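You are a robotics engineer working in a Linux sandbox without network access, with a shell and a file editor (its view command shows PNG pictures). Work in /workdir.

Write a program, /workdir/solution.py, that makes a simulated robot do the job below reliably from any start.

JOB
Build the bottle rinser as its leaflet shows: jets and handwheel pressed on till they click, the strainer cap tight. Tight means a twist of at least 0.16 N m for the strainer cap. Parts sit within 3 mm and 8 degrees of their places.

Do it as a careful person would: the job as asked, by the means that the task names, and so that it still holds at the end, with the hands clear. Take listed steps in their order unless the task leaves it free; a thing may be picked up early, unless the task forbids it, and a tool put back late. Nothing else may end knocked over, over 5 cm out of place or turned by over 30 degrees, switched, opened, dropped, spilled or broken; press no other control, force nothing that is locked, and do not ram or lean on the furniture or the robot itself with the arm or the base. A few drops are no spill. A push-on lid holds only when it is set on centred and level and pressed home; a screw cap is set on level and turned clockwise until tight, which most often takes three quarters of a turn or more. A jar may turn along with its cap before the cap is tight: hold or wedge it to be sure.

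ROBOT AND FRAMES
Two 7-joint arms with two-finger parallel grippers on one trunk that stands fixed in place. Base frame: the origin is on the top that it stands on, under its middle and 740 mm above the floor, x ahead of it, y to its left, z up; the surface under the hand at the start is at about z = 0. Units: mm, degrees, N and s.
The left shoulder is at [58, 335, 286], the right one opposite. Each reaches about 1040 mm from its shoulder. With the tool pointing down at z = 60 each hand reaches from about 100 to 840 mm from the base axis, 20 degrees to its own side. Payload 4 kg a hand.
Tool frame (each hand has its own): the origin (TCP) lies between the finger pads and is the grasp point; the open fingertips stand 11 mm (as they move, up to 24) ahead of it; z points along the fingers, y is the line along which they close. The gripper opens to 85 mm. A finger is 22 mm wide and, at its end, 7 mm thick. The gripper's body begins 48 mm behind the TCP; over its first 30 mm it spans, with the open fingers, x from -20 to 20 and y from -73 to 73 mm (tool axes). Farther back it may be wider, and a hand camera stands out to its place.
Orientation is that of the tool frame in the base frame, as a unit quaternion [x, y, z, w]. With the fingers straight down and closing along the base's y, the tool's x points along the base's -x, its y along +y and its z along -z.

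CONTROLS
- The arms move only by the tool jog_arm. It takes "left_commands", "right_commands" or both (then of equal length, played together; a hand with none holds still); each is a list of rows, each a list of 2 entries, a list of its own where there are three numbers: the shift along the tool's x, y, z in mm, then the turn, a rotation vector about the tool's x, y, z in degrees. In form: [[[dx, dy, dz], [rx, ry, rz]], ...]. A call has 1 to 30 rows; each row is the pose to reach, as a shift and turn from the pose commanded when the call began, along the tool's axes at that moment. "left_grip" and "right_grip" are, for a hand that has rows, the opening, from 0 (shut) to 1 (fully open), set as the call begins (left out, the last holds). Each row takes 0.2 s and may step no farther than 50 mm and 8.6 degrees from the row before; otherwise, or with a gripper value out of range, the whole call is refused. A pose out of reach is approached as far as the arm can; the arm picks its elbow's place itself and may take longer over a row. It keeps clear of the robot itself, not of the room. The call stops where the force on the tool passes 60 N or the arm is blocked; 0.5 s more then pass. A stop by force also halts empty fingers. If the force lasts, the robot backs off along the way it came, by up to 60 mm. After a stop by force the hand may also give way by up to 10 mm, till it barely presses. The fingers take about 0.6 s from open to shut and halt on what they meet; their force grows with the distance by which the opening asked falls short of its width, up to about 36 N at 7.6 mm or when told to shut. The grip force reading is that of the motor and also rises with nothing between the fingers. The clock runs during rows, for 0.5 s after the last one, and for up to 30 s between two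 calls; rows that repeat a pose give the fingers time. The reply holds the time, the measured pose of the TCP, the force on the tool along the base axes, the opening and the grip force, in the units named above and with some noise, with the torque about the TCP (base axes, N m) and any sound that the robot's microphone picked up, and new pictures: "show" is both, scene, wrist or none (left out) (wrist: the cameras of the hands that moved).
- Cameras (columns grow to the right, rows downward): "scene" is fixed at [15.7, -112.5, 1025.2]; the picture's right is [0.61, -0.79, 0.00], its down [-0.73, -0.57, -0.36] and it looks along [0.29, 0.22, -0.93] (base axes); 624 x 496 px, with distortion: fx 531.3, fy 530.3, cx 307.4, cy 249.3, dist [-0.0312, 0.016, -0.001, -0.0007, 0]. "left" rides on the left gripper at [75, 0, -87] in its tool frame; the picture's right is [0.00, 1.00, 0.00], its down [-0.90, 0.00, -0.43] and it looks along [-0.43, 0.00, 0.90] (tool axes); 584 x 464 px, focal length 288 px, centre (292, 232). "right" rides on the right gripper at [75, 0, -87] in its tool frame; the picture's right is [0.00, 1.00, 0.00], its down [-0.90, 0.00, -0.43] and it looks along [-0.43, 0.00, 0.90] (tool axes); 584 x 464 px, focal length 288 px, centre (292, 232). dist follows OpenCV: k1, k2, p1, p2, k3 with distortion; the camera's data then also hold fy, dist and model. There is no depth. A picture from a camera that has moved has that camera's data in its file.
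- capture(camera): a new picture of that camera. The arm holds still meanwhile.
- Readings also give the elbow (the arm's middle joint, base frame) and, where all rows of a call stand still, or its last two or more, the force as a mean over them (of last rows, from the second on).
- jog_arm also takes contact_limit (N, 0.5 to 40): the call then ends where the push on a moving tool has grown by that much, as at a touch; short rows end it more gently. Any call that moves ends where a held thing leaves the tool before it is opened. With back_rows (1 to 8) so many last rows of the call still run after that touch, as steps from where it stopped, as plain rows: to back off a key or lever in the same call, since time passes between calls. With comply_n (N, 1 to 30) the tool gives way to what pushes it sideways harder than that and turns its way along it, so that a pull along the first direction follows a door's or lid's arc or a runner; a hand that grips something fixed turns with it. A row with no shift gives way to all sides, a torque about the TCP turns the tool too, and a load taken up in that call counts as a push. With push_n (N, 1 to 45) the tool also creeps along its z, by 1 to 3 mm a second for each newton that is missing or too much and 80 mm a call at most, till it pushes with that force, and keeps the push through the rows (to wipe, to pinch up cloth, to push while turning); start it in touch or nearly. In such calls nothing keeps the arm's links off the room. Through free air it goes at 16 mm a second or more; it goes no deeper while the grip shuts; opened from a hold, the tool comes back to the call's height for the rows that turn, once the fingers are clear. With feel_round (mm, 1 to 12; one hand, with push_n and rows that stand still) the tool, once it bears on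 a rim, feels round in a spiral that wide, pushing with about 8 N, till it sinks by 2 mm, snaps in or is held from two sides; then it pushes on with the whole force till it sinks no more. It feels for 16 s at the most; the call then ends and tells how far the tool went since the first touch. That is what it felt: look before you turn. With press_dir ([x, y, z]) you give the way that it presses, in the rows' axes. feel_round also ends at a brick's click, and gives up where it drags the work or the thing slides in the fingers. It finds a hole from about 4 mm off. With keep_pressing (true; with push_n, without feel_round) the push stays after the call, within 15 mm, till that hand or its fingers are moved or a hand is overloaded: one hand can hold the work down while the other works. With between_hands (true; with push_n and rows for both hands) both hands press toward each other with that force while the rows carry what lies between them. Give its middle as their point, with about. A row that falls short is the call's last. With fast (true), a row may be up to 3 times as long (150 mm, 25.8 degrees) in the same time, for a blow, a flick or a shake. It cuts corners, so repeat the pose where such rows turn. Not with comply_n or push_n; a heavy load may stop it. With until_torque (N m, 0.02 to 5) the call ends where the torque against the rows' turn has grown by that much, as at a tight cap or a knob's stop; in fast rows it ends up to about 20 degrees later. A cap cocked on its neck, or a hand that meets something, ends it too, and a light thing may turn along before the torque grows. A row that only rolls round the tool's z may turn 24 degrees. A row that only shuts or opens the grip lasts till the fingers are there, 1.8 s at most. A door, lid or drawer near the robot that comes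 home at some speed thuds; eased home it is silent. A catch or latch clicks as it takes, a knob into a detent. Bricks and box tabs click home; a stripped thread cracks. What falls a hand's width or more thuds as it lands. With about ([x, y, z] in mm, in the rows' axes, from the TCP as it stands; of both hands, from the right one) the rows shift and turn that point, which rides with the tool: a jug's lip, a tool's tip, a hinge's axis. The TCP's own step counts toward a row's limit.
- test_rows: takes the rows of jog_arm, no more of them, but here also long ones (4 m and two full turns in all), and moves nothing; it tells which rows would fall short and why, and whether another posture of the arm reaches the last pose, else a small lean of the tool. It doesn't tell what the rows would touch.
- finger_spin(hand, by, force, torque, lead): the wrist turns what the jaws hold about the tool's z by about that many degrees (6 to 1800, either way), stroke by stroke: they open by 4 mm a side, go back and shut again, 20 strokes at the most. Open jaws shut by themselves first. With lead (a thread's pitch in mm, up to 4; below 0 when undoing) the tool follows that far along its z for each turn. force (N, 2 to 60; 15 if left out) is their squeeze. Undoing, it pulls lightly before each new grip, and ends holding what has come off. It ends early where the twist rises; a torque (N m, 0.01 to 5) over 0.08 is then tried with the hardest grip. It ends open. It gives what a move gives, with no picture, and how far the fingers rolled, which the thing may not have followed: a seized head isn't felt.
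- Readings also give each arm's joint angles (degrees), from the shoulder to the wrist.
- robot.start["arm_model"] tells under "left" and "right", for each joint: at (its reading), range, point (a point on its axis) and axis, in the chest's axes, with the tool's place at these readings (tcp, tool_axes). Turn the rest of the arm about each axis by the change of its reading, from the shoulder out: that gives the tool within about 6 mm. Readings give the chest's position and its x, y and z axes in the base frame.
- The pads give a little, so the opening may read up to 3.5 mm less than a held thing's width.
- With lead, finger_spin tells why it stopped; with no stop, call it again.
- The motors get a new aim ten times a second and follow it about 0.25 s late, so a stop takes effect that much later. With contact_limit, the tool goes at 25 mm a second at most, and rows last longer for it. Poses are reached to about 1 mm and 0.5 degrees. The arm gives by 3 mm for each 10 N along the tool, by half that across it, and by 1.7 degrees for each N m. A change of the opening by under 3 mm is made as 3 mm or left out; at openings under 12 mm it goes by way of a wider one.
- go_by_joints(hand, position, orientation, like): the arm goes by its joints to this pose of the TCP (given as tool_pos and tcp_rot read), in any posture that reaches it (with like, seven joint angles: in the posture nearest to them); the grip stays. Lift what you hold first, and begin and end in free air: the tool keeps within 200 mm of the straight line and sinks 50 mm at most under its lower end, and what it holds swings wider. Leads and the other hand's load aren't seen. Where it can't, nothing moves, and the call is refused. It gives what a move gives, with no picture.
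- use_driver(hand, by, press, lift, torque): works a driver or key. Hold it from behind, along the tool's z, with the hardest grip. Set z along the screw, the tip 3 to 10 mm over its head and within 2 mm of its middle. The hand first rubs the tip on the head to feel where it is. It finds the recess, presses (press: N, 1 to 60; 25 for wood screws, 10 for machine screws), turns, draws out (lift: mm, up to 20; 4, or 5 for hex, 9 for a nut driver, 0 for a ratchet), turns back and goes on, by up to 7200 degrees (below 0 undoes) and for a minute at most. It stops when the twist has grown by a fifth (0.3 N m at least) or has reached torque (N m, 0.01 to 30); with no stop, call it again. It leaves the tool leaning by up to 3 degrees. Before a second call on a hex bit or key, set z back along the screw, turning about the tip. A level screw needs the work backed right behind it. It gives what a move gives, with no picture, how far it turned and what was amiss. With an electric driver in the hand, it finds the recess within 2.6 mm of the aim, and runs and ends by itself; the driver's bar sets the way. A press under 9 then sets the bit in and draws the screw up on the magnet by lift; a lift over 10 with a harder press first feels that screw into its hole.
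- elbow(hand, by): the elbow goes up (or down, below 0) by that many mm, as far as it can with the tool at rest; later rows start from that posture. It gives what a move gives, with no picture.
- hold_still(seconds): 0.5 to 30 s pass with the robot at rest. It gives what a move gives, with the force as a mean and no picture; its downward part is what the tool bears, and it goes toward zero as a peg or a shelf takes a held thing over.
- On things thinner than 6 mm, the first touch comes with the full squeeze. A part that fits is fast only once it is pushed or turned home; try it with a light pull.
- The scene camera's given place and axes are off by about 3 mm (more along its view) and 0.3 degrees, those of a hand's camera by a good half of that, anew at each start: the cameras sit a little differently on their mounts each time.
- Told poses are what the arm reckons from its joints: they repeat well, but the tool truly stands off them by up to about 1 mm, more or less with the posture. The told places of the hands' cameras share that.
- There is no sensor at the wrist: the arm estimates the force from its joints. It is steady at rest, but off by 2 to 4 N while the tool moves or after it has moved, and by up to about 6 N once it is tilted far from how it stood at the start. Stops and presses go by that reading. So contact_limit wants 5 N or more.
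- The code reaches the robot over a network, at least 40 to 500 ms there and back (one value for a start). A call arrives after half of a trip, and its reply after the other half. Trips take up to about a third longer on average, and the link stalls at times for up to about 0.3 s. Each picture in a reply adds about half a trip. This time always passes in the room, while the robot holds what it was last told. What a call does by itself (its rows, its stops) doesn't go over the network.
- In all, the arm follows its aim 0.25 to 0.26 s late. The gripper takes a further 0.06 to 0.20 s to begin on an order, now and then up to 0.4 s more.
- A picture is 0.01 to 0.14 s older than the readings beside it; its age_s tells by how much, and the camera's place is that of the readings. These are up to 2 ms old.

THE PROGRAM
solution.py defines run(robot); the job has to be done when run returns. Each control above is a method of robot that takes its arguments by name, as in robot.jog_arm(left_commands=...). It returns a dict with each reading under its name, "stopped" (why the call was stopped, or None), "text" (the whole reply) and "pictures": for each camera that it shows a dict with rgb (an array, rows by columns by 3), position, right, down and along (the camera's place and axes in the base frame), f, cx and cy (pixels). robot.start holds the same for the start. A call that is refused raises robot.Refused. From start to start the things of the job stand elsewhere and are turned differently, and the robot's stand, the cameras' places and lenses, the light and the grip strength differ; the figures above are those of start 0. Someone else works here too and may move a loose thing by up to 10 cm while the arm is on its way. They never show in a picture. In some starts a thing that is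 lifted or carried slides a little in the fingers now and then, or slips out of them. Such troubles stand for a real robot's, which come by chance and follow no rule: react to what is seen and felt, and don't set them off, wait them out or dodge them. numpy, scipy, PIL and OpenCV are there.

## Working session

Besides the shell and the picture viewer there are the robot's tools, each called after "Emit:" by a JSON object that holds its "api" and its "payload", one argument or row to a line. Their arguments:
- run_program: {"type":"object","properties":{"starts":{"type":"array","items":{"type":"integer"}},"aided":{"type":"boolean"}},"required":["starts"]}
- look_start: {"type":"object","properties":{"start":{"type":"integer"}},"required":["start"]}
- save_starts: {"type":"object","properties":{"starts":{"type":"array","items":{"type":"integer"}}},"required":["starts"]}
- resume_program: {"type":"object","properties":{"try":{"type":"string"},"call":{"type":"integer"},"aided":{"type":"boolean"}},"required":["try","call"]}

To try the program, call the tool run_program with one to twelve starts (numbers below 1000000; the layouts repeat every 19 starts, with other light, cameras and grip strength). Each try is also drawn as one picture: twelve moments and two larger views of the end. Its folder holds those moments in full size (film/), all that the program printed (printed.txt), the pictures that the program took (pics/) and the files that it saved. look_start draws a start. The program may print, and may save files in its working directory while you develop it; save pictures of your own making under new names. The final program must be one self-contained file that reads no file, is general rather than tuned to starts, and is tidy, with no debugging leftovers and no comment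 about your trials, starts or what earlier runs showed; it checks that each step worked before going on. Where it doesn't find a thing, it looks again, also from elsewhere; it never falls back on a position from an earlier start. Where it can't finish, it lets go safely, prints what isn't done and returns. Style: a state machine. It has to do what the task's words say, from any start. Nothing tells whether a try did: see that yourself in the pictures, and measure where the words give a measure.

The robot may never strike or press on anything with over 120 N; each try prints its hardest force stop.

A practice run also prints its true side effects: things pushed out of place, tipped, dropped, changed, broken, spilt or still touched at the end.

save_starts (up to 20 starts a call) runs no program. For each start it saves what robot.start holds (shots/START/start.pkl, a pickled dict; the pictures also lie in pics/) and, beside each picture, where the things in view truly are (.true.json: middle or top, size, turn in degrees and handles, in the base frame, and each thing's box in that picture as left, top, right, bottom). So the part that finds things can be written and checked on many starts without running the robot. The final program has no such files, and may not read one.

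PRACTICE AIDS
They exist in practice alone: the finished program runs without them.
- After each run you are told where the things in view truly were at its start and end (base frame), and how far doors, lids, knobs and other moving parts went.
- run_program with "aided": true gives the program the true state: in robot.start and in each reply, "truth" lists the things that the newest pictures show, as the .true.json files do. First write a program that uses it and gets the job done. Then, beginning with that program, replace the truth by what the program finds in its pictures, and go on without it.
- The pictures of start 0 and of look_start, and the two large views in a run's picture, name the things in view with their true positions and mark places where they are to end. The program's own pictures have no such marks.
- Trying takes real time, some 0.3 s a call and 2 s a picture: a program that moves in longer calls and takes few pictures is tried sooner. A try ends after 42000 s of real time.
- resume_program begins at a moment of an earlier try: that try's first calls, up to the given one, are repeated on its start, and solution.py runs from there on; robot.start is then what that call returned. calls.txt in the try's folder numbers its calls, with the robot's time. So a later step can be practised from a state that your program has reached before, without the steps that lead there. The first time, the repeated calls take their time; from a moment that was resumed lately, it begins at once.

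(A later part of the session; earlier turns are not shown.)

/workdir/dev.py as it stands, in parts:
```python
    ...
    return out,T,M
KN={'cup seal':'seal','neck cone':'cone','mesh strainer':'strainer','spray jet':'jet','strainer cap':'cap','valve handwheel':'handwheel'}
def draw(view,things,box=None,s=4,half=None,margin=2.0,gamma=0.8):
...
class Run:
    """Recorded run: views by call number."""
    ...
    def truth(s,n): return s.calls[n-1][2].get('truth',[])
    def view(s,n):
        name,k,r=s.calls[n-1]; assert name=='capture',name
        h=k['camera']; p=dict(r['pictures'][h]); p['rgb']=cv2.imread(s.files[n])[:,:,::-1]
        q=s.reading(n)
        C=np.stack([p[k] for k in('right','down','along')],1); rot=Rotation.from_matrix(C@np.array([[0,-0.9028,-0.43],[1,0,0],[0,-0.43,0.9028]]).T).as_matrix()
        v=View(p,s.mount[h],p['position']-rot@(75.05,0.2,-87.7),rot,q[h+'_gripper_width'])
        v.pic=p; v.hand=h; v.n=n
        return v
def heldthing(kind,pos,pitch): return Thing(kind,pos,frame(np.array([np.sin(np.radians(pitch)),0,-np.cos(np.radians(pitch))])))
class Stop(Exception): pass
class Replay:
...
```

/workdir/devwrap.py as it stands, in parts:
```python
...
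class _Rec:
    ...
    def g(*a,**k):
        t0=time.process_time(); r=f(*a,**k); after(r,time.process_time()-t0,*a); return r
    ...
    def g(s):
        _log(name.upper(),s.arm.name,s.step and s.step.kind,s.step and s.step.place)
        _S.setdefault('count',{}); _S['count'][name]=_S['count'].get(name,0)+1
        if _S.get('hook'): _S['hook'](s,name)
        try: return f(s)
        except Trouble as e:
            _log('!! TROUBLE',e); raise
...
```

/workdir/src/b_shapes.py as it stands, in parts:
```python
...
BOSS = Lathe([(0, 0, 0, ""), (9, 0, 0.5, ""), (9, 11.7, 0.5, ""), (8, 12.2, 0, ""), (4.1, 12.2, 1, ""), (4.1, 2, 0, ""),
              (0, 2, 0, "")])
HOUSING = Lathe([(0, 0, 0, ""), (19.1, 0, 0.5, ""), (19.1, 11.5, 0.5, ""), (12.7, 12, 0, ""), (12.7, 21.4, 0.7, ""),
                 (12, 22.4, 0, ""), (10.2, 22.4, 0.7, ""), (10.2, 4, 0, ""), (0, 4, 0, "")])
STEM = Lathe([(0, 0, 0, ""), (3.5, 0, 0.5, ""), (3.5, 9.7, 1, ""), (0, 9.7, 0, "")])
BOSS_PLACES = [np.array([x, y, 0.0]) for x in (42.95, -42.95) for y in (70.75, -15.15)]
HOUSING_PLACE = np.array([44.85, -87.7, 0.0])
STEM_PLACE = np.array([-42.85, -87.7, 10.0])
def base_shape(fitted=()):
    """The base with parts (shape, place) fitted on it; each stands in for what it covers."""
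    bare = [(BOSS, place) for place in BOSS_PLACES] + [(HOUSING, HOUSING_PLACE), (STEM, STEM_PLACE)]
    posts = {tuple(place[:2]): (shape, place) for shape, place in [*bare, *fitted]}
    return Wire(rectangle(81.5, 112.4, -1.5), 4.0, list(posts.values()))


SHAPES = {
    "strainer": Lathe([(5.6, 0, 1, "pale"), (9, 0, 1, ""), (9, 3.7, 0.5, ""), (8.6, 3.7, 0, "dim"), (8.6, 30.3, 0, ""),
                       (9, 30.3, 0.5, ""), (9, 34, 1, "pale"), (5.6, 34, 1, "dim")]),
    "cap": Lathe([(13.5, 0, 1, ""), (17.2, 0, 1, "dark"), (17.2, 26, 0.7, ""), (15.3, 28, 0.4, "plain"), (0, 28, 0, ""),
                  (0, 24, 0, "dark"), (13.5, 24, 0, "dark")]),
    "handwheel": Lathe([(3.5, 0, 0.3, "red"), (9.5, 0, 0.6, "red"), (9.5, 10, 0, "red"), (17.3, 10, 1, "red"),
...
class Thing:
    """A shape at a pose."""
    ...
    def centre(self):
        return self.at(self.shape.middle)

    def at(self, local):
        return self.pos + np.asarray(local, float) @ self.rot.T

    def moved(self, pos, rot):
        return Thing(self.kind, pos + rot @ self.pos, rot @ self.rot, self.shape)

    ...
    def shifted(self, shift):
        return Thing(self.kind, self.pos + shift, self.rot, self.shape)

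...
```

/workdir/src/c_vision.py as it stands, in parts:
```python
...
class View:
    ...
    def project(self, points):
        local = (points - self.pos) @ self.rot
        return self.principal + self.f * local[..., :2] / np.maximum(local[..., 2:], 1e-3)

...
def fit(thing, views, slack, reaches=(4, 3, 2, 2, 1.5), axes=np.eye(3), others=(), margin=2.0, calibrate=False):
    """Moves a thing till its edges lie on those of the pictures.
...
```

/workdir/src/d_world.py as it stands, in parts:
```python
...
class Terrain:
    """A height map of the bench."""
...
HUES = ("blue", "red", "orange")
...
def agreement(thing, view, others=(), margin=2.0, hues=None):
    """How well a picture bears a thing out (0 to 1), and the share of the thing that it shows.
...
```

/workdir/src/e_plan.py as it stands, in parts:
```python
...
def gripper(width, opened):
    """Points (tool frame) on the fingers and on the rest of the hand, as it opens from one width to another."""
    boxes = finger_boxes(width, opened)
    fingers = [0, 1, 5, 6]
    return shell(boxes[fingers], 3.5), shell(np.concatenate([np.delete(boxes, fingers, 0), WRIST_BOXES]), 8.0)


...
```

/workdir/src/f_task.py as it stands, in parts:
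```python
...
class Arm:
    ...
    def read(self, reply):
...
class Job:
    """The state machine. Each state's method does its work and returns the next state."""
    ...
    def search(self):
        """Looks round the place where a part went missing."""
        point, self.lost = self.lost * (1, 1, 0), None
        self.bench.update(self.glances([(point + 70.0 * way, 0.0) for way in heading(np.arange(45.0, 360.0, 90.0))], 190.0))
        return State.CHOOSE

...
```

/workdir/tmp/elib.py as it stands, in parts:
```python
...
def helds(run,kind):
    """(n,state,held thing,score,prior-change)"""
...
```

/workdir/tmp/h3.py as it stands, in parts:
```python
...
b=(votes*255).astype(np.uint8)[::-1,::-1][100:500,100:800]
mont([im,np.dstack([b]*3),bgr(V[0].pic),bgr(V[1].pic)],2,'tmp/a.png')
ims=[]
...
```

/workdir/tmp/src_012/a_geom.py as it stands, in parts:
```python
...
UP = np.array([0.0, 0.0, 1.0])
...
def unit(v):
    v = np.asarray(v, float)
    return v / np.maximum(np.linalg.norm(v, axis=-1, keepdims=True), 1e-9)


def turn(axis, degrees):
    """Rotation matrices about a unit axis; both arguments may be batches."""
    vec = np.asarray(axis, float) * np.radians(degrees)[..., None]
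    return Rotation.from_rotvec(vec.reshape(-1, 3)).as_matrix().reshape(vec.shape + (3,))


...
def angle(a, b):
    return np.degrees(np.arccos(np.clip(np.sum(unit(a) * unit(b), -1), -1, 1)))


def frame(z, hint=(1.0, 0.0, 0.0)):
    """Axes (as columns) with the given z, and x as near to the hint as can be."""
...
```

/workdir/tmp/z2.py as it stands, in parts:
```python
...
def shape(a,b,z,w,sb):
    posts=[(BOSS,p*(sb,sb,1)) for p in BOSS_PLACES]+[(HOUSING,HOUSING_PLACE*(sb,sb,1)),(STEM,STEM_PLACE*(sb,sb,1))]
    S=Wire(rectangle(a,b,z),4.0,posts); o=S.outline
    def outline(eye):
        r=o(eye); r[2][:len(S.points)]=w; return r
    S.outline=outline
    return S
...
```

```bash
cd /workdir
cat tmp/elib.py; cat > tmp/j1.py <<'E'
from dev import *
ASM=base_shape([(SHAPES['cap'],np.append(HOUSING_PLACE[:2],12.5)),(SHAPES['handwheel'],np.append(STEM_PLACE[:2],10))]+[(SHAPES['cone'],np.append(p[:2],9)) for p in BOSS_PLACES])
def cases():
    for run in ('012_start2','012_start16','013_start3','013_start4','013_start18','013_start6','013_start7','013_start5'):
        try: R=Run(run)
        except Exception as e: continue
        held=base=step=None
        for l in open(R.dir+'/log.txt'):
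            n=int(l.split()[0]) if l.split() and l.split()[0].isdigit() else None
            m=re.search(r'held \[(.*?)\] pitch (\S+)',l)
            if m: held=(np.array(m[1].split(),float),float(m[2]))
            m=re.search(r'base True \[(.*?)\] yaw (\S+)',l)
            if m: base=(np.array(m[1].split(),float),float(m[2]))
            m=re.search(r' INSERT (\w+) (\w+) \[(.*?)\]',l)
            if m: step=(m[1],m[2],np.array(m[3].split(),float))
            m=re.search(r'since the first touch: \[(.*?)\]',l)
            if m and step[1]=='jet' and R.calls[n][0]=='capture':
                went=np.array(m[1].split(','),float)
                if -7.3<went[2]<-5: yield run,R,n,held,base,step,went
E
cat > tmp/x.py <<'E'
exec(open('tmp/j1.py').read())
np.set_printoptions(precision=1,suppress=True)
for run,R,n,held,base,step,went in cases():
    v=R.view(n+1); h=heldthing('jet',*held).moved(v.tool_pos,v.tool_rot)
    b=Thing('base',base[0],turn(UP,base[1]),ASM)
    oth=[Thing('jet',np.array(t['centre'])-40*UP,np.eye(3)) for t in R.truth(n+1) if t['name']=='spray jet' and t['centre'][2]>75 and np.linalg.norm(t['centre']-h.centre)>30]
    b=fit(b,[v],(3,3,1.5,.15,.15,1),(5,4,3,2,2,1.5),others=[h]+oth)
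    seat=b.at((*step[2],12.4+went[2]))
    cone=Thing('cone',b.at((*step[2],9)),np.eye(3)); c2=fit(cone,[v],(2,2,.05,.05,.05,.05),(3,2,2,1.5),others=[h]+oth)
    ray=unit(h.pos-v.pos); g=h.shifted(ray*(seat[2]-h.pos[2])/ray[2])
    T=Terrain(0.0,[cone])
    for _ in range(2): g=fit(g,[v],(2,2,.05,4,4,.1),(5,4,3,2,2,1.5),others=[T],margin=1.0)
    t=min([t for t in R.truth(n+1) if t['name']=='spray jet'],key=lambda t:np.linalg.norm(t['centre']-h.centre))
    e=frame(UP,v.tool_rot[:,0]*(1,1,0)+1e-6)
    print(run[4:],n,'p%d'%held[1],'h%d'%np.linalg.norm(held[0]),'old',(h.pos-seat)@e,'new',((g.pos-seat)@e)[:2],'cone',((c2.pos-cone.pos)@e)[:2],'tilt %.1f/%d'%(angle(g.axis,UP),t['tilt']),'sc %.2f'%agreement(g,v,[T],1.0,HUES)[0])
E
python3 - < tmp/x.py
```

```text
from dev import *
RUNS=('012_start1','012_start7','012_start16','012_start2')
def events(run,pat):
    return [(int(l.split()[0]),l) for l in open(f'runs/{run}/log.txt') if re.search(pat,l)]
def helds(run,kind):
    """(n,state,held thing,score,prior-change)"""
    out=[];st=None;k=None
    for l in open(f'runs/{run}/log.txt'):
        w=l.split()
        if len(w)>4 and w[2].isupper() and w[3] in HANDS: st=w[2];k=w[4]
        m=re.search(r'held \[(.*?)\] pitch (\S+) d \[(.*?)\] (\S+) score (\S+)',l)
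        if m and k==kind: out.append((int(w[0]),st,heldthing(kind,np.array(m[1].split(),float),float(m[2])),float(m[5]),float(m[2])))
    return out
def recal(R,run):
    for n,l in events(run,'calibrated'):
        vs=[R.view(k) for k in [k for k in R.files if k<=n][-5:]]
        b0=np.array(re.findall(r'\[(.*?)\]',l)[2].split(),float); vs[0].mount[:]=0
        for v in vs: v.refresh()
        b=fit(Thing('base',(b0[0],b0[1],38),np.eye(3)),vs,(20,20,3,.05,.05,5),(6,6,4,4,3,3,2,2,2,2),calibrate=True)
    return b
def survey(run):
    """bench + views of the first survey"""
    R=Run(run); n1=events(run,'update')[0][0]
    base=recal(R,run); views=[R.view(k) for k in R.files if k<=n1]
    chains=[Chain(R.start['arm_model'][h],np.array(R.start['chest position'],float)) for h in HANDS]
    B=Bench([c.shoulder for c in chains]); f=find_furniture(views[:12],base_shape()); B.furnish(f[0],base,*f[2:])
    return R,B,views
start3 448 p0 h77 old [1.5 0.8 1.2] new [2.1 0.1] cone [-0.  0.] tilt 2.4/2 sc 0.61
start3 480 p49 h59 old [ 4.4 -1.2 -0.1] new [ 1.8 -0.2] cone [-0.1 -0.1] tilt 2.5/5 sc 0.34
start3 655 p-2 h76 old [-2.4  3.8 -1.4] new [3.2 3.1] cone [-0.2 -0.1] tilt 5.2/4 sc 0.58
start4 430 p67 h61 old [ 2.7 -0.2  2.1] new [-1.   1.7] cone [-0.2  0.3] tilt 3.6/3 sc 0.51
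start4 551 p50 h69 old [-1.7 -0.6  4.9] new [-1.8 -1.2] cone [0.4 0.9] tilt 0.7/0 sc 0.72
start4 615 p70 h62 old [-2.8  0.5  3.7] new [-0.7  0.4] cone [-0.4  0.1] tilt 1.7/2 sc 0.54
start4 740 p-77 h59 old [-5.6  0.4  1.8] new [204.3   4.6] cone [ 0.5 -0.5] tilt 0.9/3 sc 0.00
start4 750 p-82 h57 old [ 1.9 -0.1  1.5] new [951.9 -87.2] cone [-1.4  0.7] tilt 4.0/2 sc 0.00
start4 866 p-68 h58 old [-1.   0.8  0.8] new [-3.   0.3] cone [-1.5  0.2] tilt 5.9/2 sc 0.00
start4 900 p49 h73 old [1.6 0.3 0.1] new [ 0.4 -0.5] cone [0. 0.] tilt 0.5/0 sc 0.73
start18 492 p72 h54 old [-0.8  2.7  2. ] new [-0.5  0.3] cone [0.1 0.2] tilt 4.2/4 sc 0.42
start18 540 p40 h63 old [ 0.7 -0.7  0.6] new [ 0.6 -0.6] cone [-0.1 -0. ] tilt 1.8/1 sc 0.69
start18 615 p71 h52 old [-1.3 -0.3  2.4] new [ 3.3 -0. ] cone [-0.1 -0.2] tilt 5.4/4 sc 0.51
start18 651 p-59 h61 old [-1.   0.2 -0. ] new [-1.2 -0.5] cone [1.  0.3] tilt 3.6/3 sc 0.53
start6 566 p70 h64 old [ 1.3 -0.7  0.6] new [-0.1 -0.8] cone [-0. -0.] tilt 1.0/1 sc 0.73
```

```bash
cd /workdir && sed -n 150,228p src/b_shapes.py; sed -n 1,8p src/c_vision.py; cat mk; for s in 3 4 5 6 7 18; do echo -n "$s: "; grep -B12 -m1 "INSPECT.* jet" runs/013_start$s/log.txt | grep "CHOOSE" | tail -1; done; ls runs/013_start5; head -3 runs/013_start3/calls.txt
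```

```text
    "cone": Lathe([(9.2, 0, 0.3, "white"), (17.3, 0, 0.7, "white"), (26, 12.5, 0.2, "white"), (26, 28, 1, "white"),
                   (23, 28, 1, ""), (23, 14, 0, ""), (15.5, 5, 0, ""), (9.2, 5, 0.7, "")]),
    "jet": Lathe([(0, 0, 0, ""), (3.6, 0, 0.3, ""), (3.6, 11, 0, "grey"), (12, 11, 1, "grey"), (12, 14, 0.7, "grey"),
                  (9.5, 15.5, 0, "grey"), (6.5, 15.5, 0, "grey"), (6.5, 67, 1, "orange"), (6.9, 74.5, 0, "orange"),
                  (2.6, 80, 0.7, ""), (0, 80, 0, "")]),
    "base": base_shape(),
    "board": Wire(rectangle(130, 350), 10.0),
    "leaflet": Wire([(0, -210, 2), (188, -210, 262), (188, 210, 262), (0, 210, 2)], 8.0),
}


class Thing:
    """A shape at a pose."""

    def __init__(self, kind, pos, rot, shape=None):
        self.kind, self.shape = kind, shape or SHAPES[kind]
        self.pos, self.rot = np.array(pos, float), np.array(rot, float)
        self.score, self.setbacks = 0.0, 0

    @classmethod
    def about(cls, kind, centre, axis):
        return cls(kind, centre - SHAPES[kind].middle[2] * axis, frame(axis))

    @property
    def axis(self):
        return self.rot[:, 2]

    @property
    def centre(self):
        return self.at(self.shape.middle)

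    def at(self, local):
        return self.pos + np.asarray(local, float) @ self.rot.T

    def moved(self, pos, rot):
        return Thing(self.kind, pos + rot @ self.pos, rot @ self.rot, self.shape)

    def seen_from(self, pos, rot):
        return self.moved(-pos @ rot, rot.T)

    def shifted(self, shift):
        return Thing(self.kind, self.pos + shift, self.rot, self.shape)

    def flipped(self):
        return Thing.about(self.kind, self.centre, -self.axis)

    def hides(self, points, eye):
        """Which points a part hides from an eye, taking it as a row of balls."""
        height = self.shape.height
        radius = 8.0 if self.kind == "jet" else self.shape.radius + 1
        heights = np.linspace(min(radius, height / 2), max(height - radius, height / 2), int(height / radius) + 1)
        balls = self.pos + heights[:, None] * self.axis
        return (segment_distance(balls[:, None], eye, points) < radius).any(0)

    def outline(self, eye):
        points, tangents, weights, spots, colours = self.shape.outline((eye - self.pos) @ self.rot)
        return self.at(points), tangents @ self.rot.T, weights, self.at(spots), colours


def finger_reach(width):
    """How far the fingertips stand ahead of the TCP at an opening."""
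    return np.sqrt(57.5 ** 2 - (width / 2 - 5.7) ** 2) - 33.0


def finger_boxes(width, opened=None):
    """Boxes (low and high corner, tool frame) round pads, fingers and links, from one opening to a wider one."""
    opened = opened or width
    tip, inner, outer = finger_reach(width), width / 2, opened / 2
    boxes = [((-11, inner, tip - 37.5), (11, outer + 7.5, tip)),
             ((-8, outer + 7.5, tip - 37.5), (8, outer + 13, tip - 8)),
             ((-15, inner, tip - 48), (15, outer + 22, tip - 37.5)),
             ((-19, min(inner, 10), -50), (19, outer + 36, tip - 45)),
             ((-20, 0, -98), (20, max(68, outer + 32), -50))]
    boxes += [((lo[0], -hi[1], lo[2]), (hi[0], -lo[1], hi[2])) for lo, hi in boxes]
    return np.array(boxes, float)


WRIST_BOXES = np.array([((-35, -35, -200), (35, 35, -98)), ((-57, -19, -123), (-30, 19, -84)),
                        ((60, -16, -118), (97, 16, -82)), ((35, -46, -172), (82, 46, -143))], float)


# ---------------------------------------------------------------- seeing

# Mixes of the logarithms of red, green and blue in which the edges of each kind show best.
PLAIN_MIX = np.array([(0.33, 0.33, 0.33), (0.3, 0.3, -0.6), (0.6, -0.6, 0.0)], np.float32)
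MIXES = {"seal": np.array([(0.07, 0.07, 0.07), (-0.7, 0.0, 0.7), (0.0, 0.0, 0.0)], np.float32),
         "handwheel": np.array([(0.07, 0.07, 0.07), (0.8, -0.8, 0.0), (0.0, 0.0, 0.0)], np.float32),
#!/bin/bash
cd /workdir
if [ "$1" = final ]; then cat src/*.py > solution.py; else cat src/*.py devwrap.py > solution.py; fi
python3 -m py_compile solution.py && wc -l solution.py
3:  425  985.0 CHOOSE left cone [-43.   70.8]
4:  407  975.9 CHOOSE left cone [-43.   70.8]
5: 6:  423 1078.4 CHOOSE left cone [-43.   70.8]
7:  471 1069.7 CHOOSE left cone [-43.   70.8]
18:  460  982.7 CHOOSE left cone [-43.   70.8]
calls.txt
film
film.png
log.txt
pics
printed.txt
solution.py
1 11.7 s go_by_joints
2 12.7 s jog_arm
3 26.0 s go_by_joints
```

```bash
cd /workdir && W=135 ./jl 013_start6 jet 75
```

```text
428 part [ 407.1 -177. 22.5] 0.67 err [1.1 0. 0.5] tilt 94/95 sb0 | grasp ('9.0', False, 23.6, 'lean 11', '[31.5 0. 13.9]')
438 held [31. -0.1 14.2] p-100.5 d [-0.2 -0.1 -0.3] 0.5 0.65 err [ 0.3 -0. 0.2] tilt 95/94
438 SET_DOWN right jet [43. 70.8]
441 held [31. -0.1 14.2] p-100.5 d [-0. 0. 0.] 0.2 0.70 err [ 0.9 -0.2 0.3] tilt 95/95
443 jog r {cl6} [349.1, -197.4, 42.9] F [-0.1, 1.2, 3.9] w 12.7 ['row 7: touch
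449 part [ 395.9 -308.3 22.4] 0.71 err [ 0.9 -0.3 0.4] tilt 94/95 sb0 | grasp ('10.3', True, 31.6, 'lean 13', '[51.2 0. 28.5]') 
459 held [51. -0.3 29.1] p-80.1 d [-0.1 -0.3 -0.2] 0.2 0.76 err [0.2 0.5 1.1] tilt 94/95
461 INSERT right jet [43. 70.8]
462 held [53.2 -0.1 23. ] p-85.7 d [ 2.2 0.2 -6.2] 5.6 0.77 err [ 0.9 -0.5 0.5] tilt 6/6
464 held [51.9 0. 24. ] p-85.7 d [-1.3 0.1 1. ] 0.1 0.55 err [-0.6 0.3 1.4] tilt 0/0
466 jog r {cl7} [380.2, 53.2, 104.1] F [-3.5, 0.2, 3.7] w 12.7 ['row 7: touch
467 jog r {p15f4} [382.0, 53.5, 100.1] F [-5.7, 0.0, 3.5] w 12.7 ['went: [2.0, 0.1, -3.7]', 'the right wrist le
468 held [51.9 0. 24. ] p-85.7 d [0. 0. 0.] 0.0 0.00 err [-0.2 1.1 1.2] tilt 1/1
470 held [51.9 0. 24. ] p-85.7 d [0. 0. 0.] 0.0 0.00 err [-0.7 0.9 1.2] tilt 1/0
472 held [51.9 0. 24. ] p-85.7 d [0. 0. 0.] 0.0 0.00 err [-0.3 1.2 0.3] tilt 2/2
475 jog r [385.1, 48.5, 134.8] F [-3.9, 1.4, -1.2] w 22.4 ['the right wrist leant on something, up to 6 N']
480 seated [0.6 0. 1.8] tilt 2.2 0.64 err [ 0.8 -0.1 1.5] tilt 2/2
480 SECURE right jet [43. 70.8]
488 jog r {p30} [370.8, 69.5, 105.7] F [-5.3, -7.1, 30.0] w 13.1 ['heard: snap']
495 seated [ 0.5 -0.2 0.3] tilt 0.7 0.77 err [ 0.1 -0.2 2. ] tilt 1/0
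500 part [499.6 84.3 10.6] 0.60 err [-0.4 1.3 0.6] tilt 94/95 sb0 | grasp ('11.9', False, 18.6, 'lean 34', '[-22.2 0. 34. ]') 1.
510 held [-21.7 -0.3 35.5] p58.1 d [ 0.3 -0.3 1.3] 1.8 0.77 err [-0.6 0.9 0. ] tilt 92/93
510 SET_DOWN left jet [ 43. -15.2]
513 held [-21.5 -0.4 35.5] p57.9 d [ 0.2 -0.1 -0. ] 0.2 0.74 err [-0.6 1.5 0.4] tilt 95/95
515 jog l {cl6} [335.0, 188.1, 40.0] F [0.5, 0.2, 0.1] w 12.7 ['row 6: touch
522 part [ 350.7 -386. 10.2] 0.72 err [0.7 0. 0.2] tilt 94/95 sb0 | grasp ('6.5', False, 31.6, 'lean 5', '[31.5 0. 13.9]')
532 held [31.2 -0.1 13.5] p-100.1 d [-0.2 -0.1 -0.1] 0.2 0.63 err [-0.3 -0.6 0.7] tilt 94/95
532 SET_DOWN right jet [-43. 70.8]
535 held [31.4 -0.1 13.1] p-100.6 d [ 0.2 0.1 -0.3] 0.6 0.67 err [-0.4 -0.3 0.2] tilt 95/95
537 jog r {cl6} [362.8, -436.5, 29.8] F [-1.4, 1.6, 4.5] w 12.7 ['row 7: touch
548 part [ 344.7 -182. 22.1] 0.70 err [-0.3 -0. 0.1] tilt 94/95 sb0 | grasp ('6.1', True, 31.6, 'lean 24', '[-50.9 0. 40. ]') 3.
558 held [-50.1 0. 41.3] p68.8 d [1.1 0. 0.4] 1.2 0.73 err [ 0.4 -0.4 0.4] tilt 93/95
560 INSERT right jet [-43. 70.8]
561 held [-50.7 0. 39.8] p69.9 d [-0.6 0. -1.5] 1.2 0.67 err [ 0.5 -1.1 1.3] tilt 1/2
563 held [-50.8 0.1 39.6] p70.4 d [-0.1 0.1 -0.2] 0.5 0.74 err [ 0.5 -1.3 0.7] tilt 0/0
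565 jog r {cl7} [292.4, 50.2, 111.4] F [-2.9, 1.8, 3.2] w 12.7 ['row 7: touch
566 jog r {p15f4} [293.6, 50.0, 105.2] F [-4.7, 3.1, 3.1] w 12.7 ['went: [1.2, -0.1, -6.1]', 'row 8: sank
567 held [-50.5 -0.1 36.2] p71.9 d [ 0.3 -0.1 -3.4] 1.5 0.66 err [ 0.8 -2.6 2. ] tilt 1/1
568 jog r {p30} [293.0, 50.7, 100.6] F [-1.3, -0.4, 28.6] w 12.7 ['heard: snap']
575 seated [0.2 0.3 0.4] tilt 0.2 0.74 err [ 0.3 -0.4 2. ] tilt 0/0
580 part [334.6 189.2 21.8] 0.71 err [-0.4 1.2 -0.2] tilt 94/95 sb1 | grasp ('4.9', True, 31.6, 'lean 63', '[19. 0. 60.2]')
590 held [ 9.3 -0.6 67.1] p-30.3 d [-9.6 -0.6 6. ] 0.2 0.58 err [-0.9 -0.3 -2.7] tilt 94/87
592 INSERT left jet [ 43. -15.2]
593 held [ 8.1 -0.7 67.7] p-27.3 d [-1.2 -0.1 0.7] 3.0 0.48 err [ 2.2 -0.1 -0.9] tilt 3/7
595 held [ 7.8 -0.7 67.9] p-26.1 d [-0.2 -0. 0.1] 1.3 0.56 err [ 2. -0.4 -1.1] tilt 2/4
597 jog l {cl7} [348.6, -9.7, 111.5] F [1.2, -1.4, -1.1] w 12.7 ['row 8: touch
599 held [ 7.8 -0.7 67.9] p-26.1 d [0. 0. 0.] 0.0 0.00 err [ 2.3 -0.9 -4.2] tilt 2/3
602 held [ 7.8 -0.7 67.9] p-26.1 d [0. 0. 0.] 0.0 0.00 err [ 2.8 -0.3 -13.3] tilt 0/3
604 INSERT left jet [ 43. -15.2]
605 held [ 7.8 -0.7 67.9] p-26.1 d [0. 0. 0.] 0.0 0.01 err [ 3.7 -0.2 -13.3] tilt 2/15
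605 base False [326.5 -0.3 38.3] yaw 0.18 0.73
605 SET_DOWN left jet [ 43. -15.2]
607 go_ l [358.8, 160.9, 143.1] F [1.0, -0.4, -1.0] w 0.0 ['stopped: LEFT
607 !! TROUBLE stopped: LEFT
609 held [ 7.8 -0.7 67.9] p-26.1 d [0. 0. 0.] 0.0 0.00 err [-48.1 -18.7 44.1] tilt 58/3
609 !! TROUBLE the jet isn't in the fingers
610 SURVEY left jet [ 43. -15.2]
637 SURVEY right jet [ 43. -15.2]
665 SURVEY right jet [ 43. -15.2]
693 SURVEY right jet [ 43. -15.2]
721 SURVEY right jet [ 43. -15.2]
749 SURVEY right jet [ 43. -15.2]
749 FINISH right jet [ 43. -15.2]
```

```bash
cd /workdir && W=150 ./lg 013_start6 586 609; cat > tmp/x.py <<'E'
from dev import *
R=Run('013_start6')
print([l for l in R.calls[466][2]['text'].split('\n') if not l.startswith(('left','chest','right_'))])
for n in (590,593,595,599,602,605,609):
    print(n,[(t['name'][:6],t['centre'],t['tilt'],t['yaw']) for t in R.truth(n) if t['name']=='rinser base' or (t['name']=='spray jet' and -60<t['centre'][1]<30)])
E
python3 - < tmp/x.py
```

```text
586 jog l {cl8} [347.2, 208.3, 34.1] F [0.5, 1.5, -0.9] w 31.5 
587 jog l {grip0.0} [347.4, 208.4, 34.3] F [1.6, 1.8, -0.4] w 12.7 
588 jog l {cl20} [347.7, 208.3, 46.6] F [0.5, 0.0, -2.1] w 12.7 
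589 jog l [346.8, 208.6, 78.5] F [-0.4, 1.4, -1.6] w 12.7 
590 held [ 9.3 -0.6 67.1] pitch -30.3 d [-9.6 -0.6 6. ] 0.2 score 0.58 err [-0.9 -0.3 -2.7] tilt 94/87 0.1s
590 CARRY left jet [ 43. -15.2]
592 INSERT left jet [ 43. -15.2]
593 held [ 8.1 -0.7 67.7] pitch -27.3 d [-1.2 -0.1 0.7] 3.0 score 0.48 err [ 2.2 -0.1 -0.9] tilt 3/7 0.0s
593 base True [326.5 -0.3 38.3] yaw 0.18 score 0.73
594 jog l {cl10} [346.5, -8.7, 126.2] F [1.6, -0.5, -0.6] w 12.7 
595 held [ 7.8 -0.7 67.9] pitch -26.1 d [-0.2 -0. 0.1] 1.3 score 0.56 err [ 2. -0.4 -1.1] tilt 2/4 0.0s
596 jog l {cl10} [347.2, -8.8, 118.8] F [0.6, -0.1, -1.1] w 12.7 
597 jog l {cl7} [348.6, -9.7, 111.5] F [1.2, -1.4, -1.1] w 12.7 ['row 8: touch
597 ENGAGE left jet [ 43. -15.2]
598 jog l {'push_n': 30} [350.1, -11.8, 101.3] F [-0.3, 1.1, 25.3] w 12.7 
599 held [ 7.8 -0.7 67.9] pitch -26.1 d [0. 0. 0.] 0.0 score 0.00 err [ 2.3 -0.9 -4.2] tilt 2/3 0.3s
600 jog l {cl15} [351.0, -12.3, 101.7] F [-3.1, 2.9, 28.9] w 12.7 
601 jog l {'push_n': 38} [353.2, -11.9, 92.7] F [0.2, 5.6, 34.9] w 12.7 
602 held [ 7.8 -0.7 67.9] pitch -26.1 d [0. 0. 0.] 0.0 score 0.00 err [ 2.8 -0.3 -13.3] tilt 0/3 0.2s
603 jog l {cl8} [353.2, -12.0, 92.8] F [4.6, 0.5, 16.6] w 12.7 
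604 jog l [351.4, -11.6, 135.3] F [0.2, 1.0, -22.5] w 13.1 
604 INSERT left jet [ 43. -15.2]
605 held [ 7.8 -0.7 67.9] pitch -26.1 d [0. 0. 0.] 0.0 score 0.01 err [ 3.7 -0.2 -13.3] tilt 2/15 0.2s
605 base False [326.5 -0.3 38.3] yaw 0.18 score 0.73
605 SET_DOWN left jet [ 43. -15.2]
607 go_ l [358.8, 160.9, 143.1] F [1.0, -0.4, -1.0] w 0.0 ['stopped: LEFT
607 !! TROUBLE stopped: LEFT
607 RECOVER left jet [ 43. -15.2]
608 jog l [356.6, 163.1, 159.3] F [0.5, 1.0, -1.2] w 0.0 
609 held [ 7.8 -0.7 67.9] pitch -26.1 d [0. 0. 0.] 0.0 score 0.00 err [-48.1 -18.7 44.1] tilt 58/3 0.2s
609 !! TROUBLE the jet isn't in the fingers
609 RECOVER left jet [ 43. -15.2]
['t: 1206.7', "right joints allow a turn about the tool's z of: [160.0, -280.0]", 'the right tool went since the first touch: [2.0, 0.1, -3.7]', 'the right wrist leant on something, up to 21 N', 'stops so far: 1', 'stopped in row 8 (right hand): the arm was blocked (hand on something outside); the commanded pose is now the measured one']
590 [('rinser', [338.0, 0.0, 36.0], 0, -90.0)]
593 [('spray ', [368.0, -16.0, 127.0], 7, -97.0), ('rinser', [338.0, 0.0, 36.0], 0, -90.0)]
595 [('spray ', [367.0, -15.0, 104.0], 4, -97.0), ('rinser', [338.0, 0.0, 36.0], 0, -90.0)]
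599 [('spray ', [370.0, -18.0, 82.0], 3, -97.0), ('rinser', [338.0, 0.0, 36.0], 0, -90.0)]
602 [('spray ', [372.0, -18.0, 82.0], 3, -98.0), ('rinser', [338.0, 0.0, 36.0], 0, -90.0)]
605 [('spray ', [368.0, -17.0, 124.0], 15, -95.0), ('rinser', [350.0, -4.0, 68.0], 19, -86.0)]
609 [('rinser', [360.0, 169.0, 36.0], 0, -48.0)]
```

```bash
cd /workdir && cat > tmp/x.py <<'E'
exec(open('tmp/elib.py').read())
ims=[]
for run,ns in (('013_start18',(478,480,535,646)),('013_start4',(425,440)),('013_start3',(481,652))):
    R=Run(run); H={n:h for n,st,h,sc,p in helds(run,'jet')}
    for n in ns:
        v=R.view(n); t=H[n].moved(v.tool_pos,v.tool_rot)
        c=v.project(t.centre); box=(int(c[0])-42,int(c[1])-62,int(c[0])+42,int(c[1])+62)
        a=draw(v,[t],box=box,s=4,margin=1.0); cv2.putText(a,f'{run[4:]} {n}',(5,20),0,0.6,(0,255,255),2); ims.append(a)
cv2.imwrite('tmp/a.png',np.vstack([np.hstack(ims[:4]),np.hstack(ims[4:])]))
E
python3 - < tmp/x.py
```

```text
(no output)
```

View /workdir/tmp/a.png

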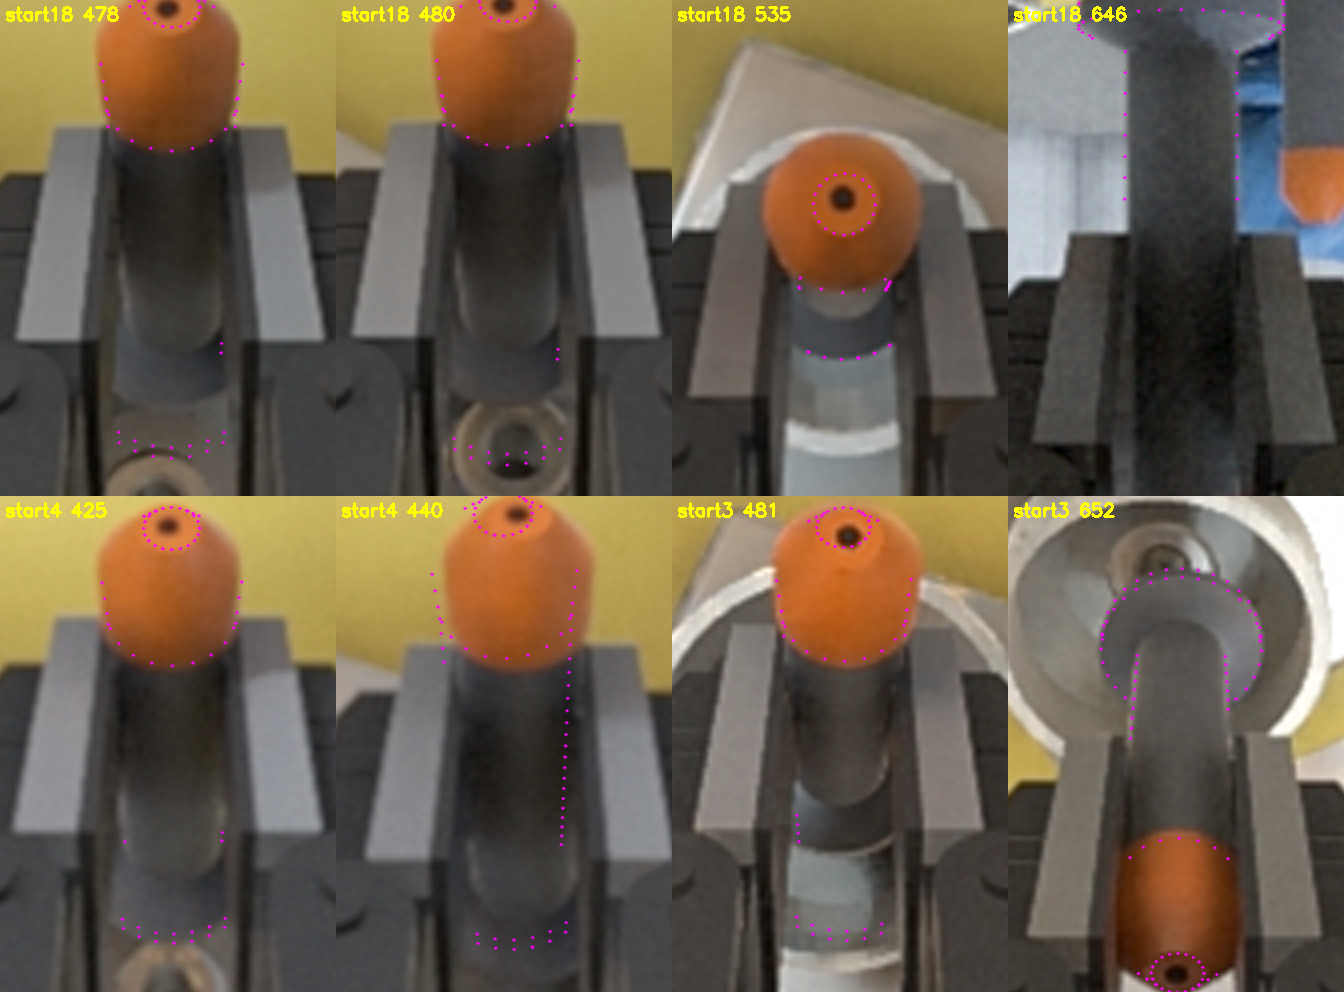

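```bash
cd /workdir && cat > tmp/x.py <<'E'
exec(open('tmp/elib.py').read())
R=Run('013_start18')
T=R.truth(3); print([(t['name'],t['centre'],t['size'],t['yaw']) for n in list(R.files)[:14] for t in R.truth(n) if 'rack' in t['name'] or 'board' in t['name']][:2])
p=np.array([437,-208,28.])
best=[]
for n in R.files:
    if n>700: break
    name,k,r=R.calls[n-1]
    if k['camera']!='right': continue
    pic=r['pictures']['right']; d=p-pic['position']
    c=np.array([d@pic['right'],d@pic['down'],d@pic['along']])
    if c[2]>0 and abs(c[0]/c[2])<0.6 and -0.7<c[1]/c[2]<0.1 and angle(-d,UP)<35: best.append((np.linalg.norm(d),n))
best.sort(); print(best[:6])
ims=[]
for _,n in best[:2]:
    v=R.view(n); g=np.stack(np.meshgrid(np.arange(-320,-90,0.2),np.arange(475,395,-0.2)),-1)
    P=np.dstack([g[...,1],-410-g[...,0],np.full(g.shape[:2],28.)])
    uv=v.project(P).astype(np.float32); im=cv2.remap(bgr(v.pic),uv[...,0],uv[...,1],cv2.INTER_CUBIC)
    for k in range(0,im.shape[1],50): cv2.line(im,(k,0),(k,10),(0,0,255),1)
    ims.append(im)
cv2.imwrite('tmp/a.png',np.vstack(ims))
E
python3 - < tmp/x.py
```

```text
[]
[(np.float64(110.11675621811605), 601), (np.float64(113.16386349007355), 607), (np.float64(170.72615499682524), 244), (np.float64(172.0687653236345), 241), (np.float64(172.35184942436794), 250), (np.float64(179.0966498849155), 552)]
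```

View /workdir/tmp/a.png

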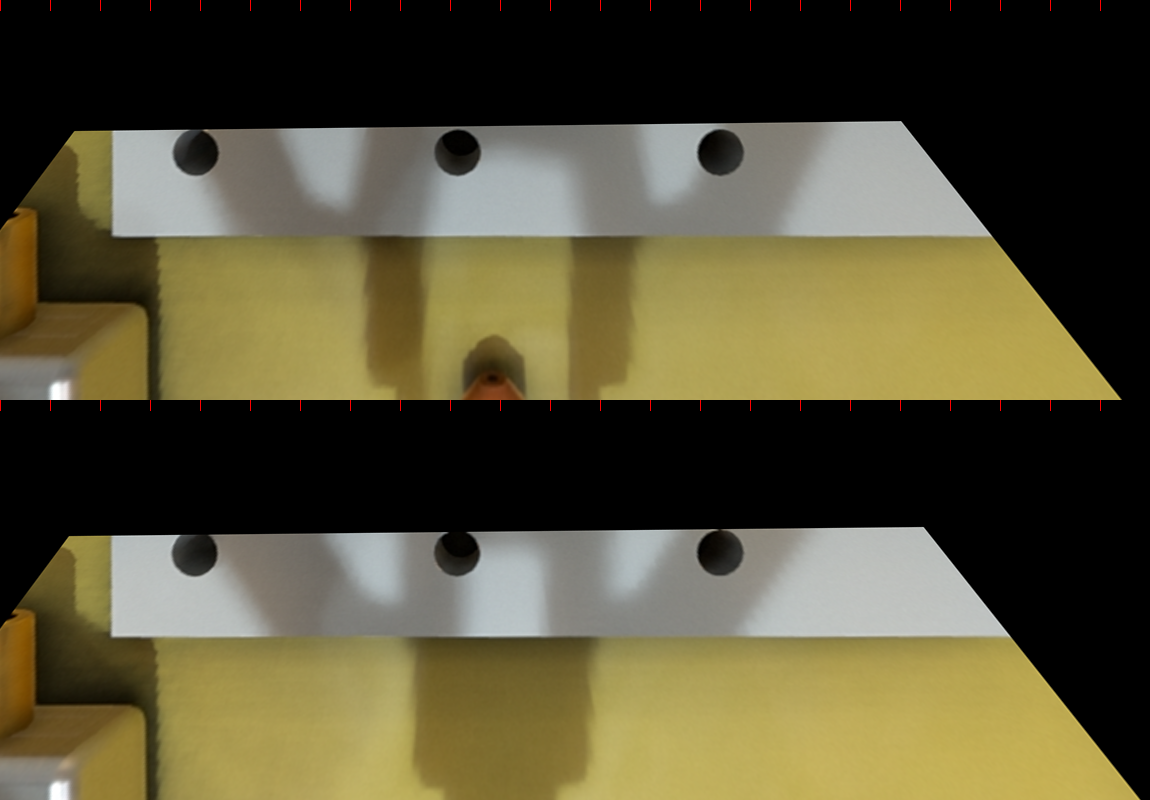

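```bash
cd /workdir
cp -r src tmp/src_013; cat > tmp/snap.py <<'E'
from dev import *
import resource,sys,gc
def T(t): return None if t is None else (t.kind,t.pos.copy(),t.rot.copy(),t.score,t.setbacks)
for s,n in [(int(a),int(b)) for a,b in (x.split(':') for x in os.environ['L'].split())]:
    t0=time.time(); R=Run(f'013_start{s}'); J=Job(Replay(R,n+1)); out={}
    f=Job.choose
    def g(self):
        if all(st.done for st in self.steps[:11]):
            b=self.bench
            pickle.dump(dict(n=self.robot.n,board=T(b.board),base=T(b.base),mybase=T(self.base),leaflet=T(b.leaflet),cloth=b.cloth,loose=[T(p) for p in b.loose],done=[st.done for st in self.steps],
                arms={h:(a.mount.copy(),a.camera_poses,a.bias) for h,a in self.arms.items()},arm=self.arm.name),open(f'tmp/state_{s}.pkl','wb'))
            print(s,'saved at',self.robot.n,[(p.kind,p.centre.round()) for p in b.loose]); raise Stop()
        return f(self)
    Job.choose=g
    try: J.run()
    except Stop: pass
    Job.choose=f
    print('rss',resource.getrusage(0).ru_maxrss//1024,'t',time.time()-t0,'views',sum(isinstance(o,View) for o in gc.get_objects()),'terr',sum(isinstance(o,Terrain) for o in gc.get_objects()),
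      'seen',sum(a.nbytes for sh in (*SHAPES.values(),BOSS,HOUSING,STEM) if isinstance(sh,Lathe) for v in sh.seen.values() for a in v)//2**20,'grip',gripper.cache_info().currsize)
E
(L="3:425 4:407" python3 - < tmp/snap.py > tmp/snap1.txt 2>&1 &) ; L="18:460 6:423 7:471" timeout 560 python3 - < tmp/snap.py; cat tmp/snap1.txt
```

```text
18 saved at 460 [('jet', array([ 501., -158.,   10.])), ('jet', array([505.,  95.,  10.])), ('jet', array([ 310., -303.,   23.])), ('jet', array([ 392., -255.,   23.]))]
rss 740 t 66.24929285049438 views 100 terr 0 seen 10 grip 34
6 saved at 423 [('jet', array([ 395., -308.,   22.])), ('jet', array([ 350., -386.,   10.])), ('jet', array([500.,  84.,  11.])), ('jet', array([ 407., -177.,   22.]))]
rss 799 t 68.04813003540039 views 102 terr 0 seen 21 grip 41
carry: no free way to the pose
carry: no free way to the pose
carry: no free way to the pose
set_down: no free way to the pose
set_down: no free way to the pose
set_down: no free way to the pose
7 saved at 471 [('jet', array([ 331., -268.,   22.])), ('jet', array([452., -36.,  12.])), ('jet', array([459.,  94.,  11.])), ('jet', array([ 270., -265.,   21.]))]
rss 831 t 77.09211492538452 views 101 terr 0 seen 25 grip 47
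3 saved at 425 [('jet', array([ 445., -182.,   58.])), ('jet', array([ 323., -291.,   24.])), ('jet', array([484., -86.,  18.])), ('jet', array([ 380., -391.,   11.]))]
rss 740 t 68.14375495910645 views 98 terr 0 seen 15 grip 36
4 saved at 407 [('jet', array([487.,  79.,  19.])), ('jet', array([ 404., -175.,   23.])), ('jet', array([ 372., -398.,   10.])), ('jet', array([ 431., -358.,   16.]))]
rss 807 t 53.859946489334106 views 96 terr 0 seen 16 grip 42
```

```bash
cd /workdir && cat > tmp/x.py <<'E'
from dev import *
for run in ('013_start4','013_start7'):
    R=Run(run); seen={}
    print(run)
    for n in R.files:
        if n<400: continue
        for t in R.truth(n):
            if t['name']=='rinser base' or t['name']=='neck cone':
                key=(t['name'][:6],*[round(c/7) for c in t['centre']],t['tilt']//5)
                near=[k for k,v in seen.items() if k[0]==key[0] and np.linalg.norm(np.subtract(v,t['centre']))<5 and k[-1]==key[-1]]
                if not near:
                    seen[key]=t['centre']
                    if n>480: print(' ',n,t['name'],t['centre'],t['tilt'],t['yaw'])
E
python3 - < tmp/x.py | head -40
```

```text
013_start4
  683 neck cone [401.0, 26.0, 52.0] 0 -135.0
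  797 neck cone [349.0, -40.0, 62.0] 71 -20.0
  821 neck cone [294.0, -75.0, 129.0] 84 -17.0
  823 neck cone [371.0, -96.0, 128.0] 84 -17.0
  825 neck cone [383.0, -33.0, 176.0] 84 -17.0
  827 neck cone [284.0, -34.0, 176.0] 85 -18.0
  829 neck cone [296.0, -88.0, 175.0] 70 -14.0
  831 neck cone [383.0, -132.0, 176.0] 84 -17.0
  833 neck cone [439.0, 157.0, 100.0] 84 -17.0
  835 neck cone [361.0, 178.0, 100.0] 84 -17.0
  838 neck cone [360.0, 243.0, 34.0] 60 44.0
013_start7
  506 neck cone [328.0, 92.0, 60.0] 60 -157.0
  587 neck cone [329.0, 80.0, 60.0] 60 -155.0
  721 neck cone [233.0, 123.0, 90.0] 8 -2.0
  721 neck cone [233.0, 38.0, 79.0] 8 -98.0
  721 neck cone [318.0, 38.0, 73.0] 8 -122.0
  721 neck cone [328.0, 84.0, 78.0] 68 -155.0
  721 rinser base [285.0, 57.0, 53.0] 8 -90.0
  724 neck cone [318.0, -183.0, 67.0] 8 92.0
  724 neck cone [403.0, -177.0, 79.0] 8 -3.0
  724 neck cone [396.0, -92.0, 78.0] 8 -28.0
  724 neck cone [452.0, 54.0, 14.0] 0 72.0
  724 rinser base [386.0, -125.0, 51.0] 8 4.0
  733 neck cone [322.0, -186.0, 75.0] 0 95.0
  733 neck cone [408.0, -177.0, 75.0] 0 -2.0
  733 neck cone [400.0, -92.0, 75.0] 0 -26.0
  747 rinser base [387.0, -125.0, 50.0] 0 5.0
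  834 neck cone [331.0, -189.0, 96.0] 14 100.0
  834 neck cone [414.0, -174.0, 76.0] 14 2.0
  834 neck cone [400.0, -89.0, 79.0] 14 -22.0
  834 rinser base [384.0, -124.0, 58.0] 14 10.0
  837 neck cone [319.0, -166.0, 75.0] 0 95.0
  837 neck cone [374.0, -158.0, 71.0] 18 14.0
  837 neck cone [399.0, -75.0, 75.0] 0 -26.0
  837 rinser base [386.0, -108.0, 50.0] 0 4.0
  839 neck cone [334.0, -128.0, 80.0] 9 112.0
  839 neck cone [384.0, -104.0, 77.0] 23 33.0
  839 neck cone [383.0, -16.0, 71.0] 16 -34.0
```

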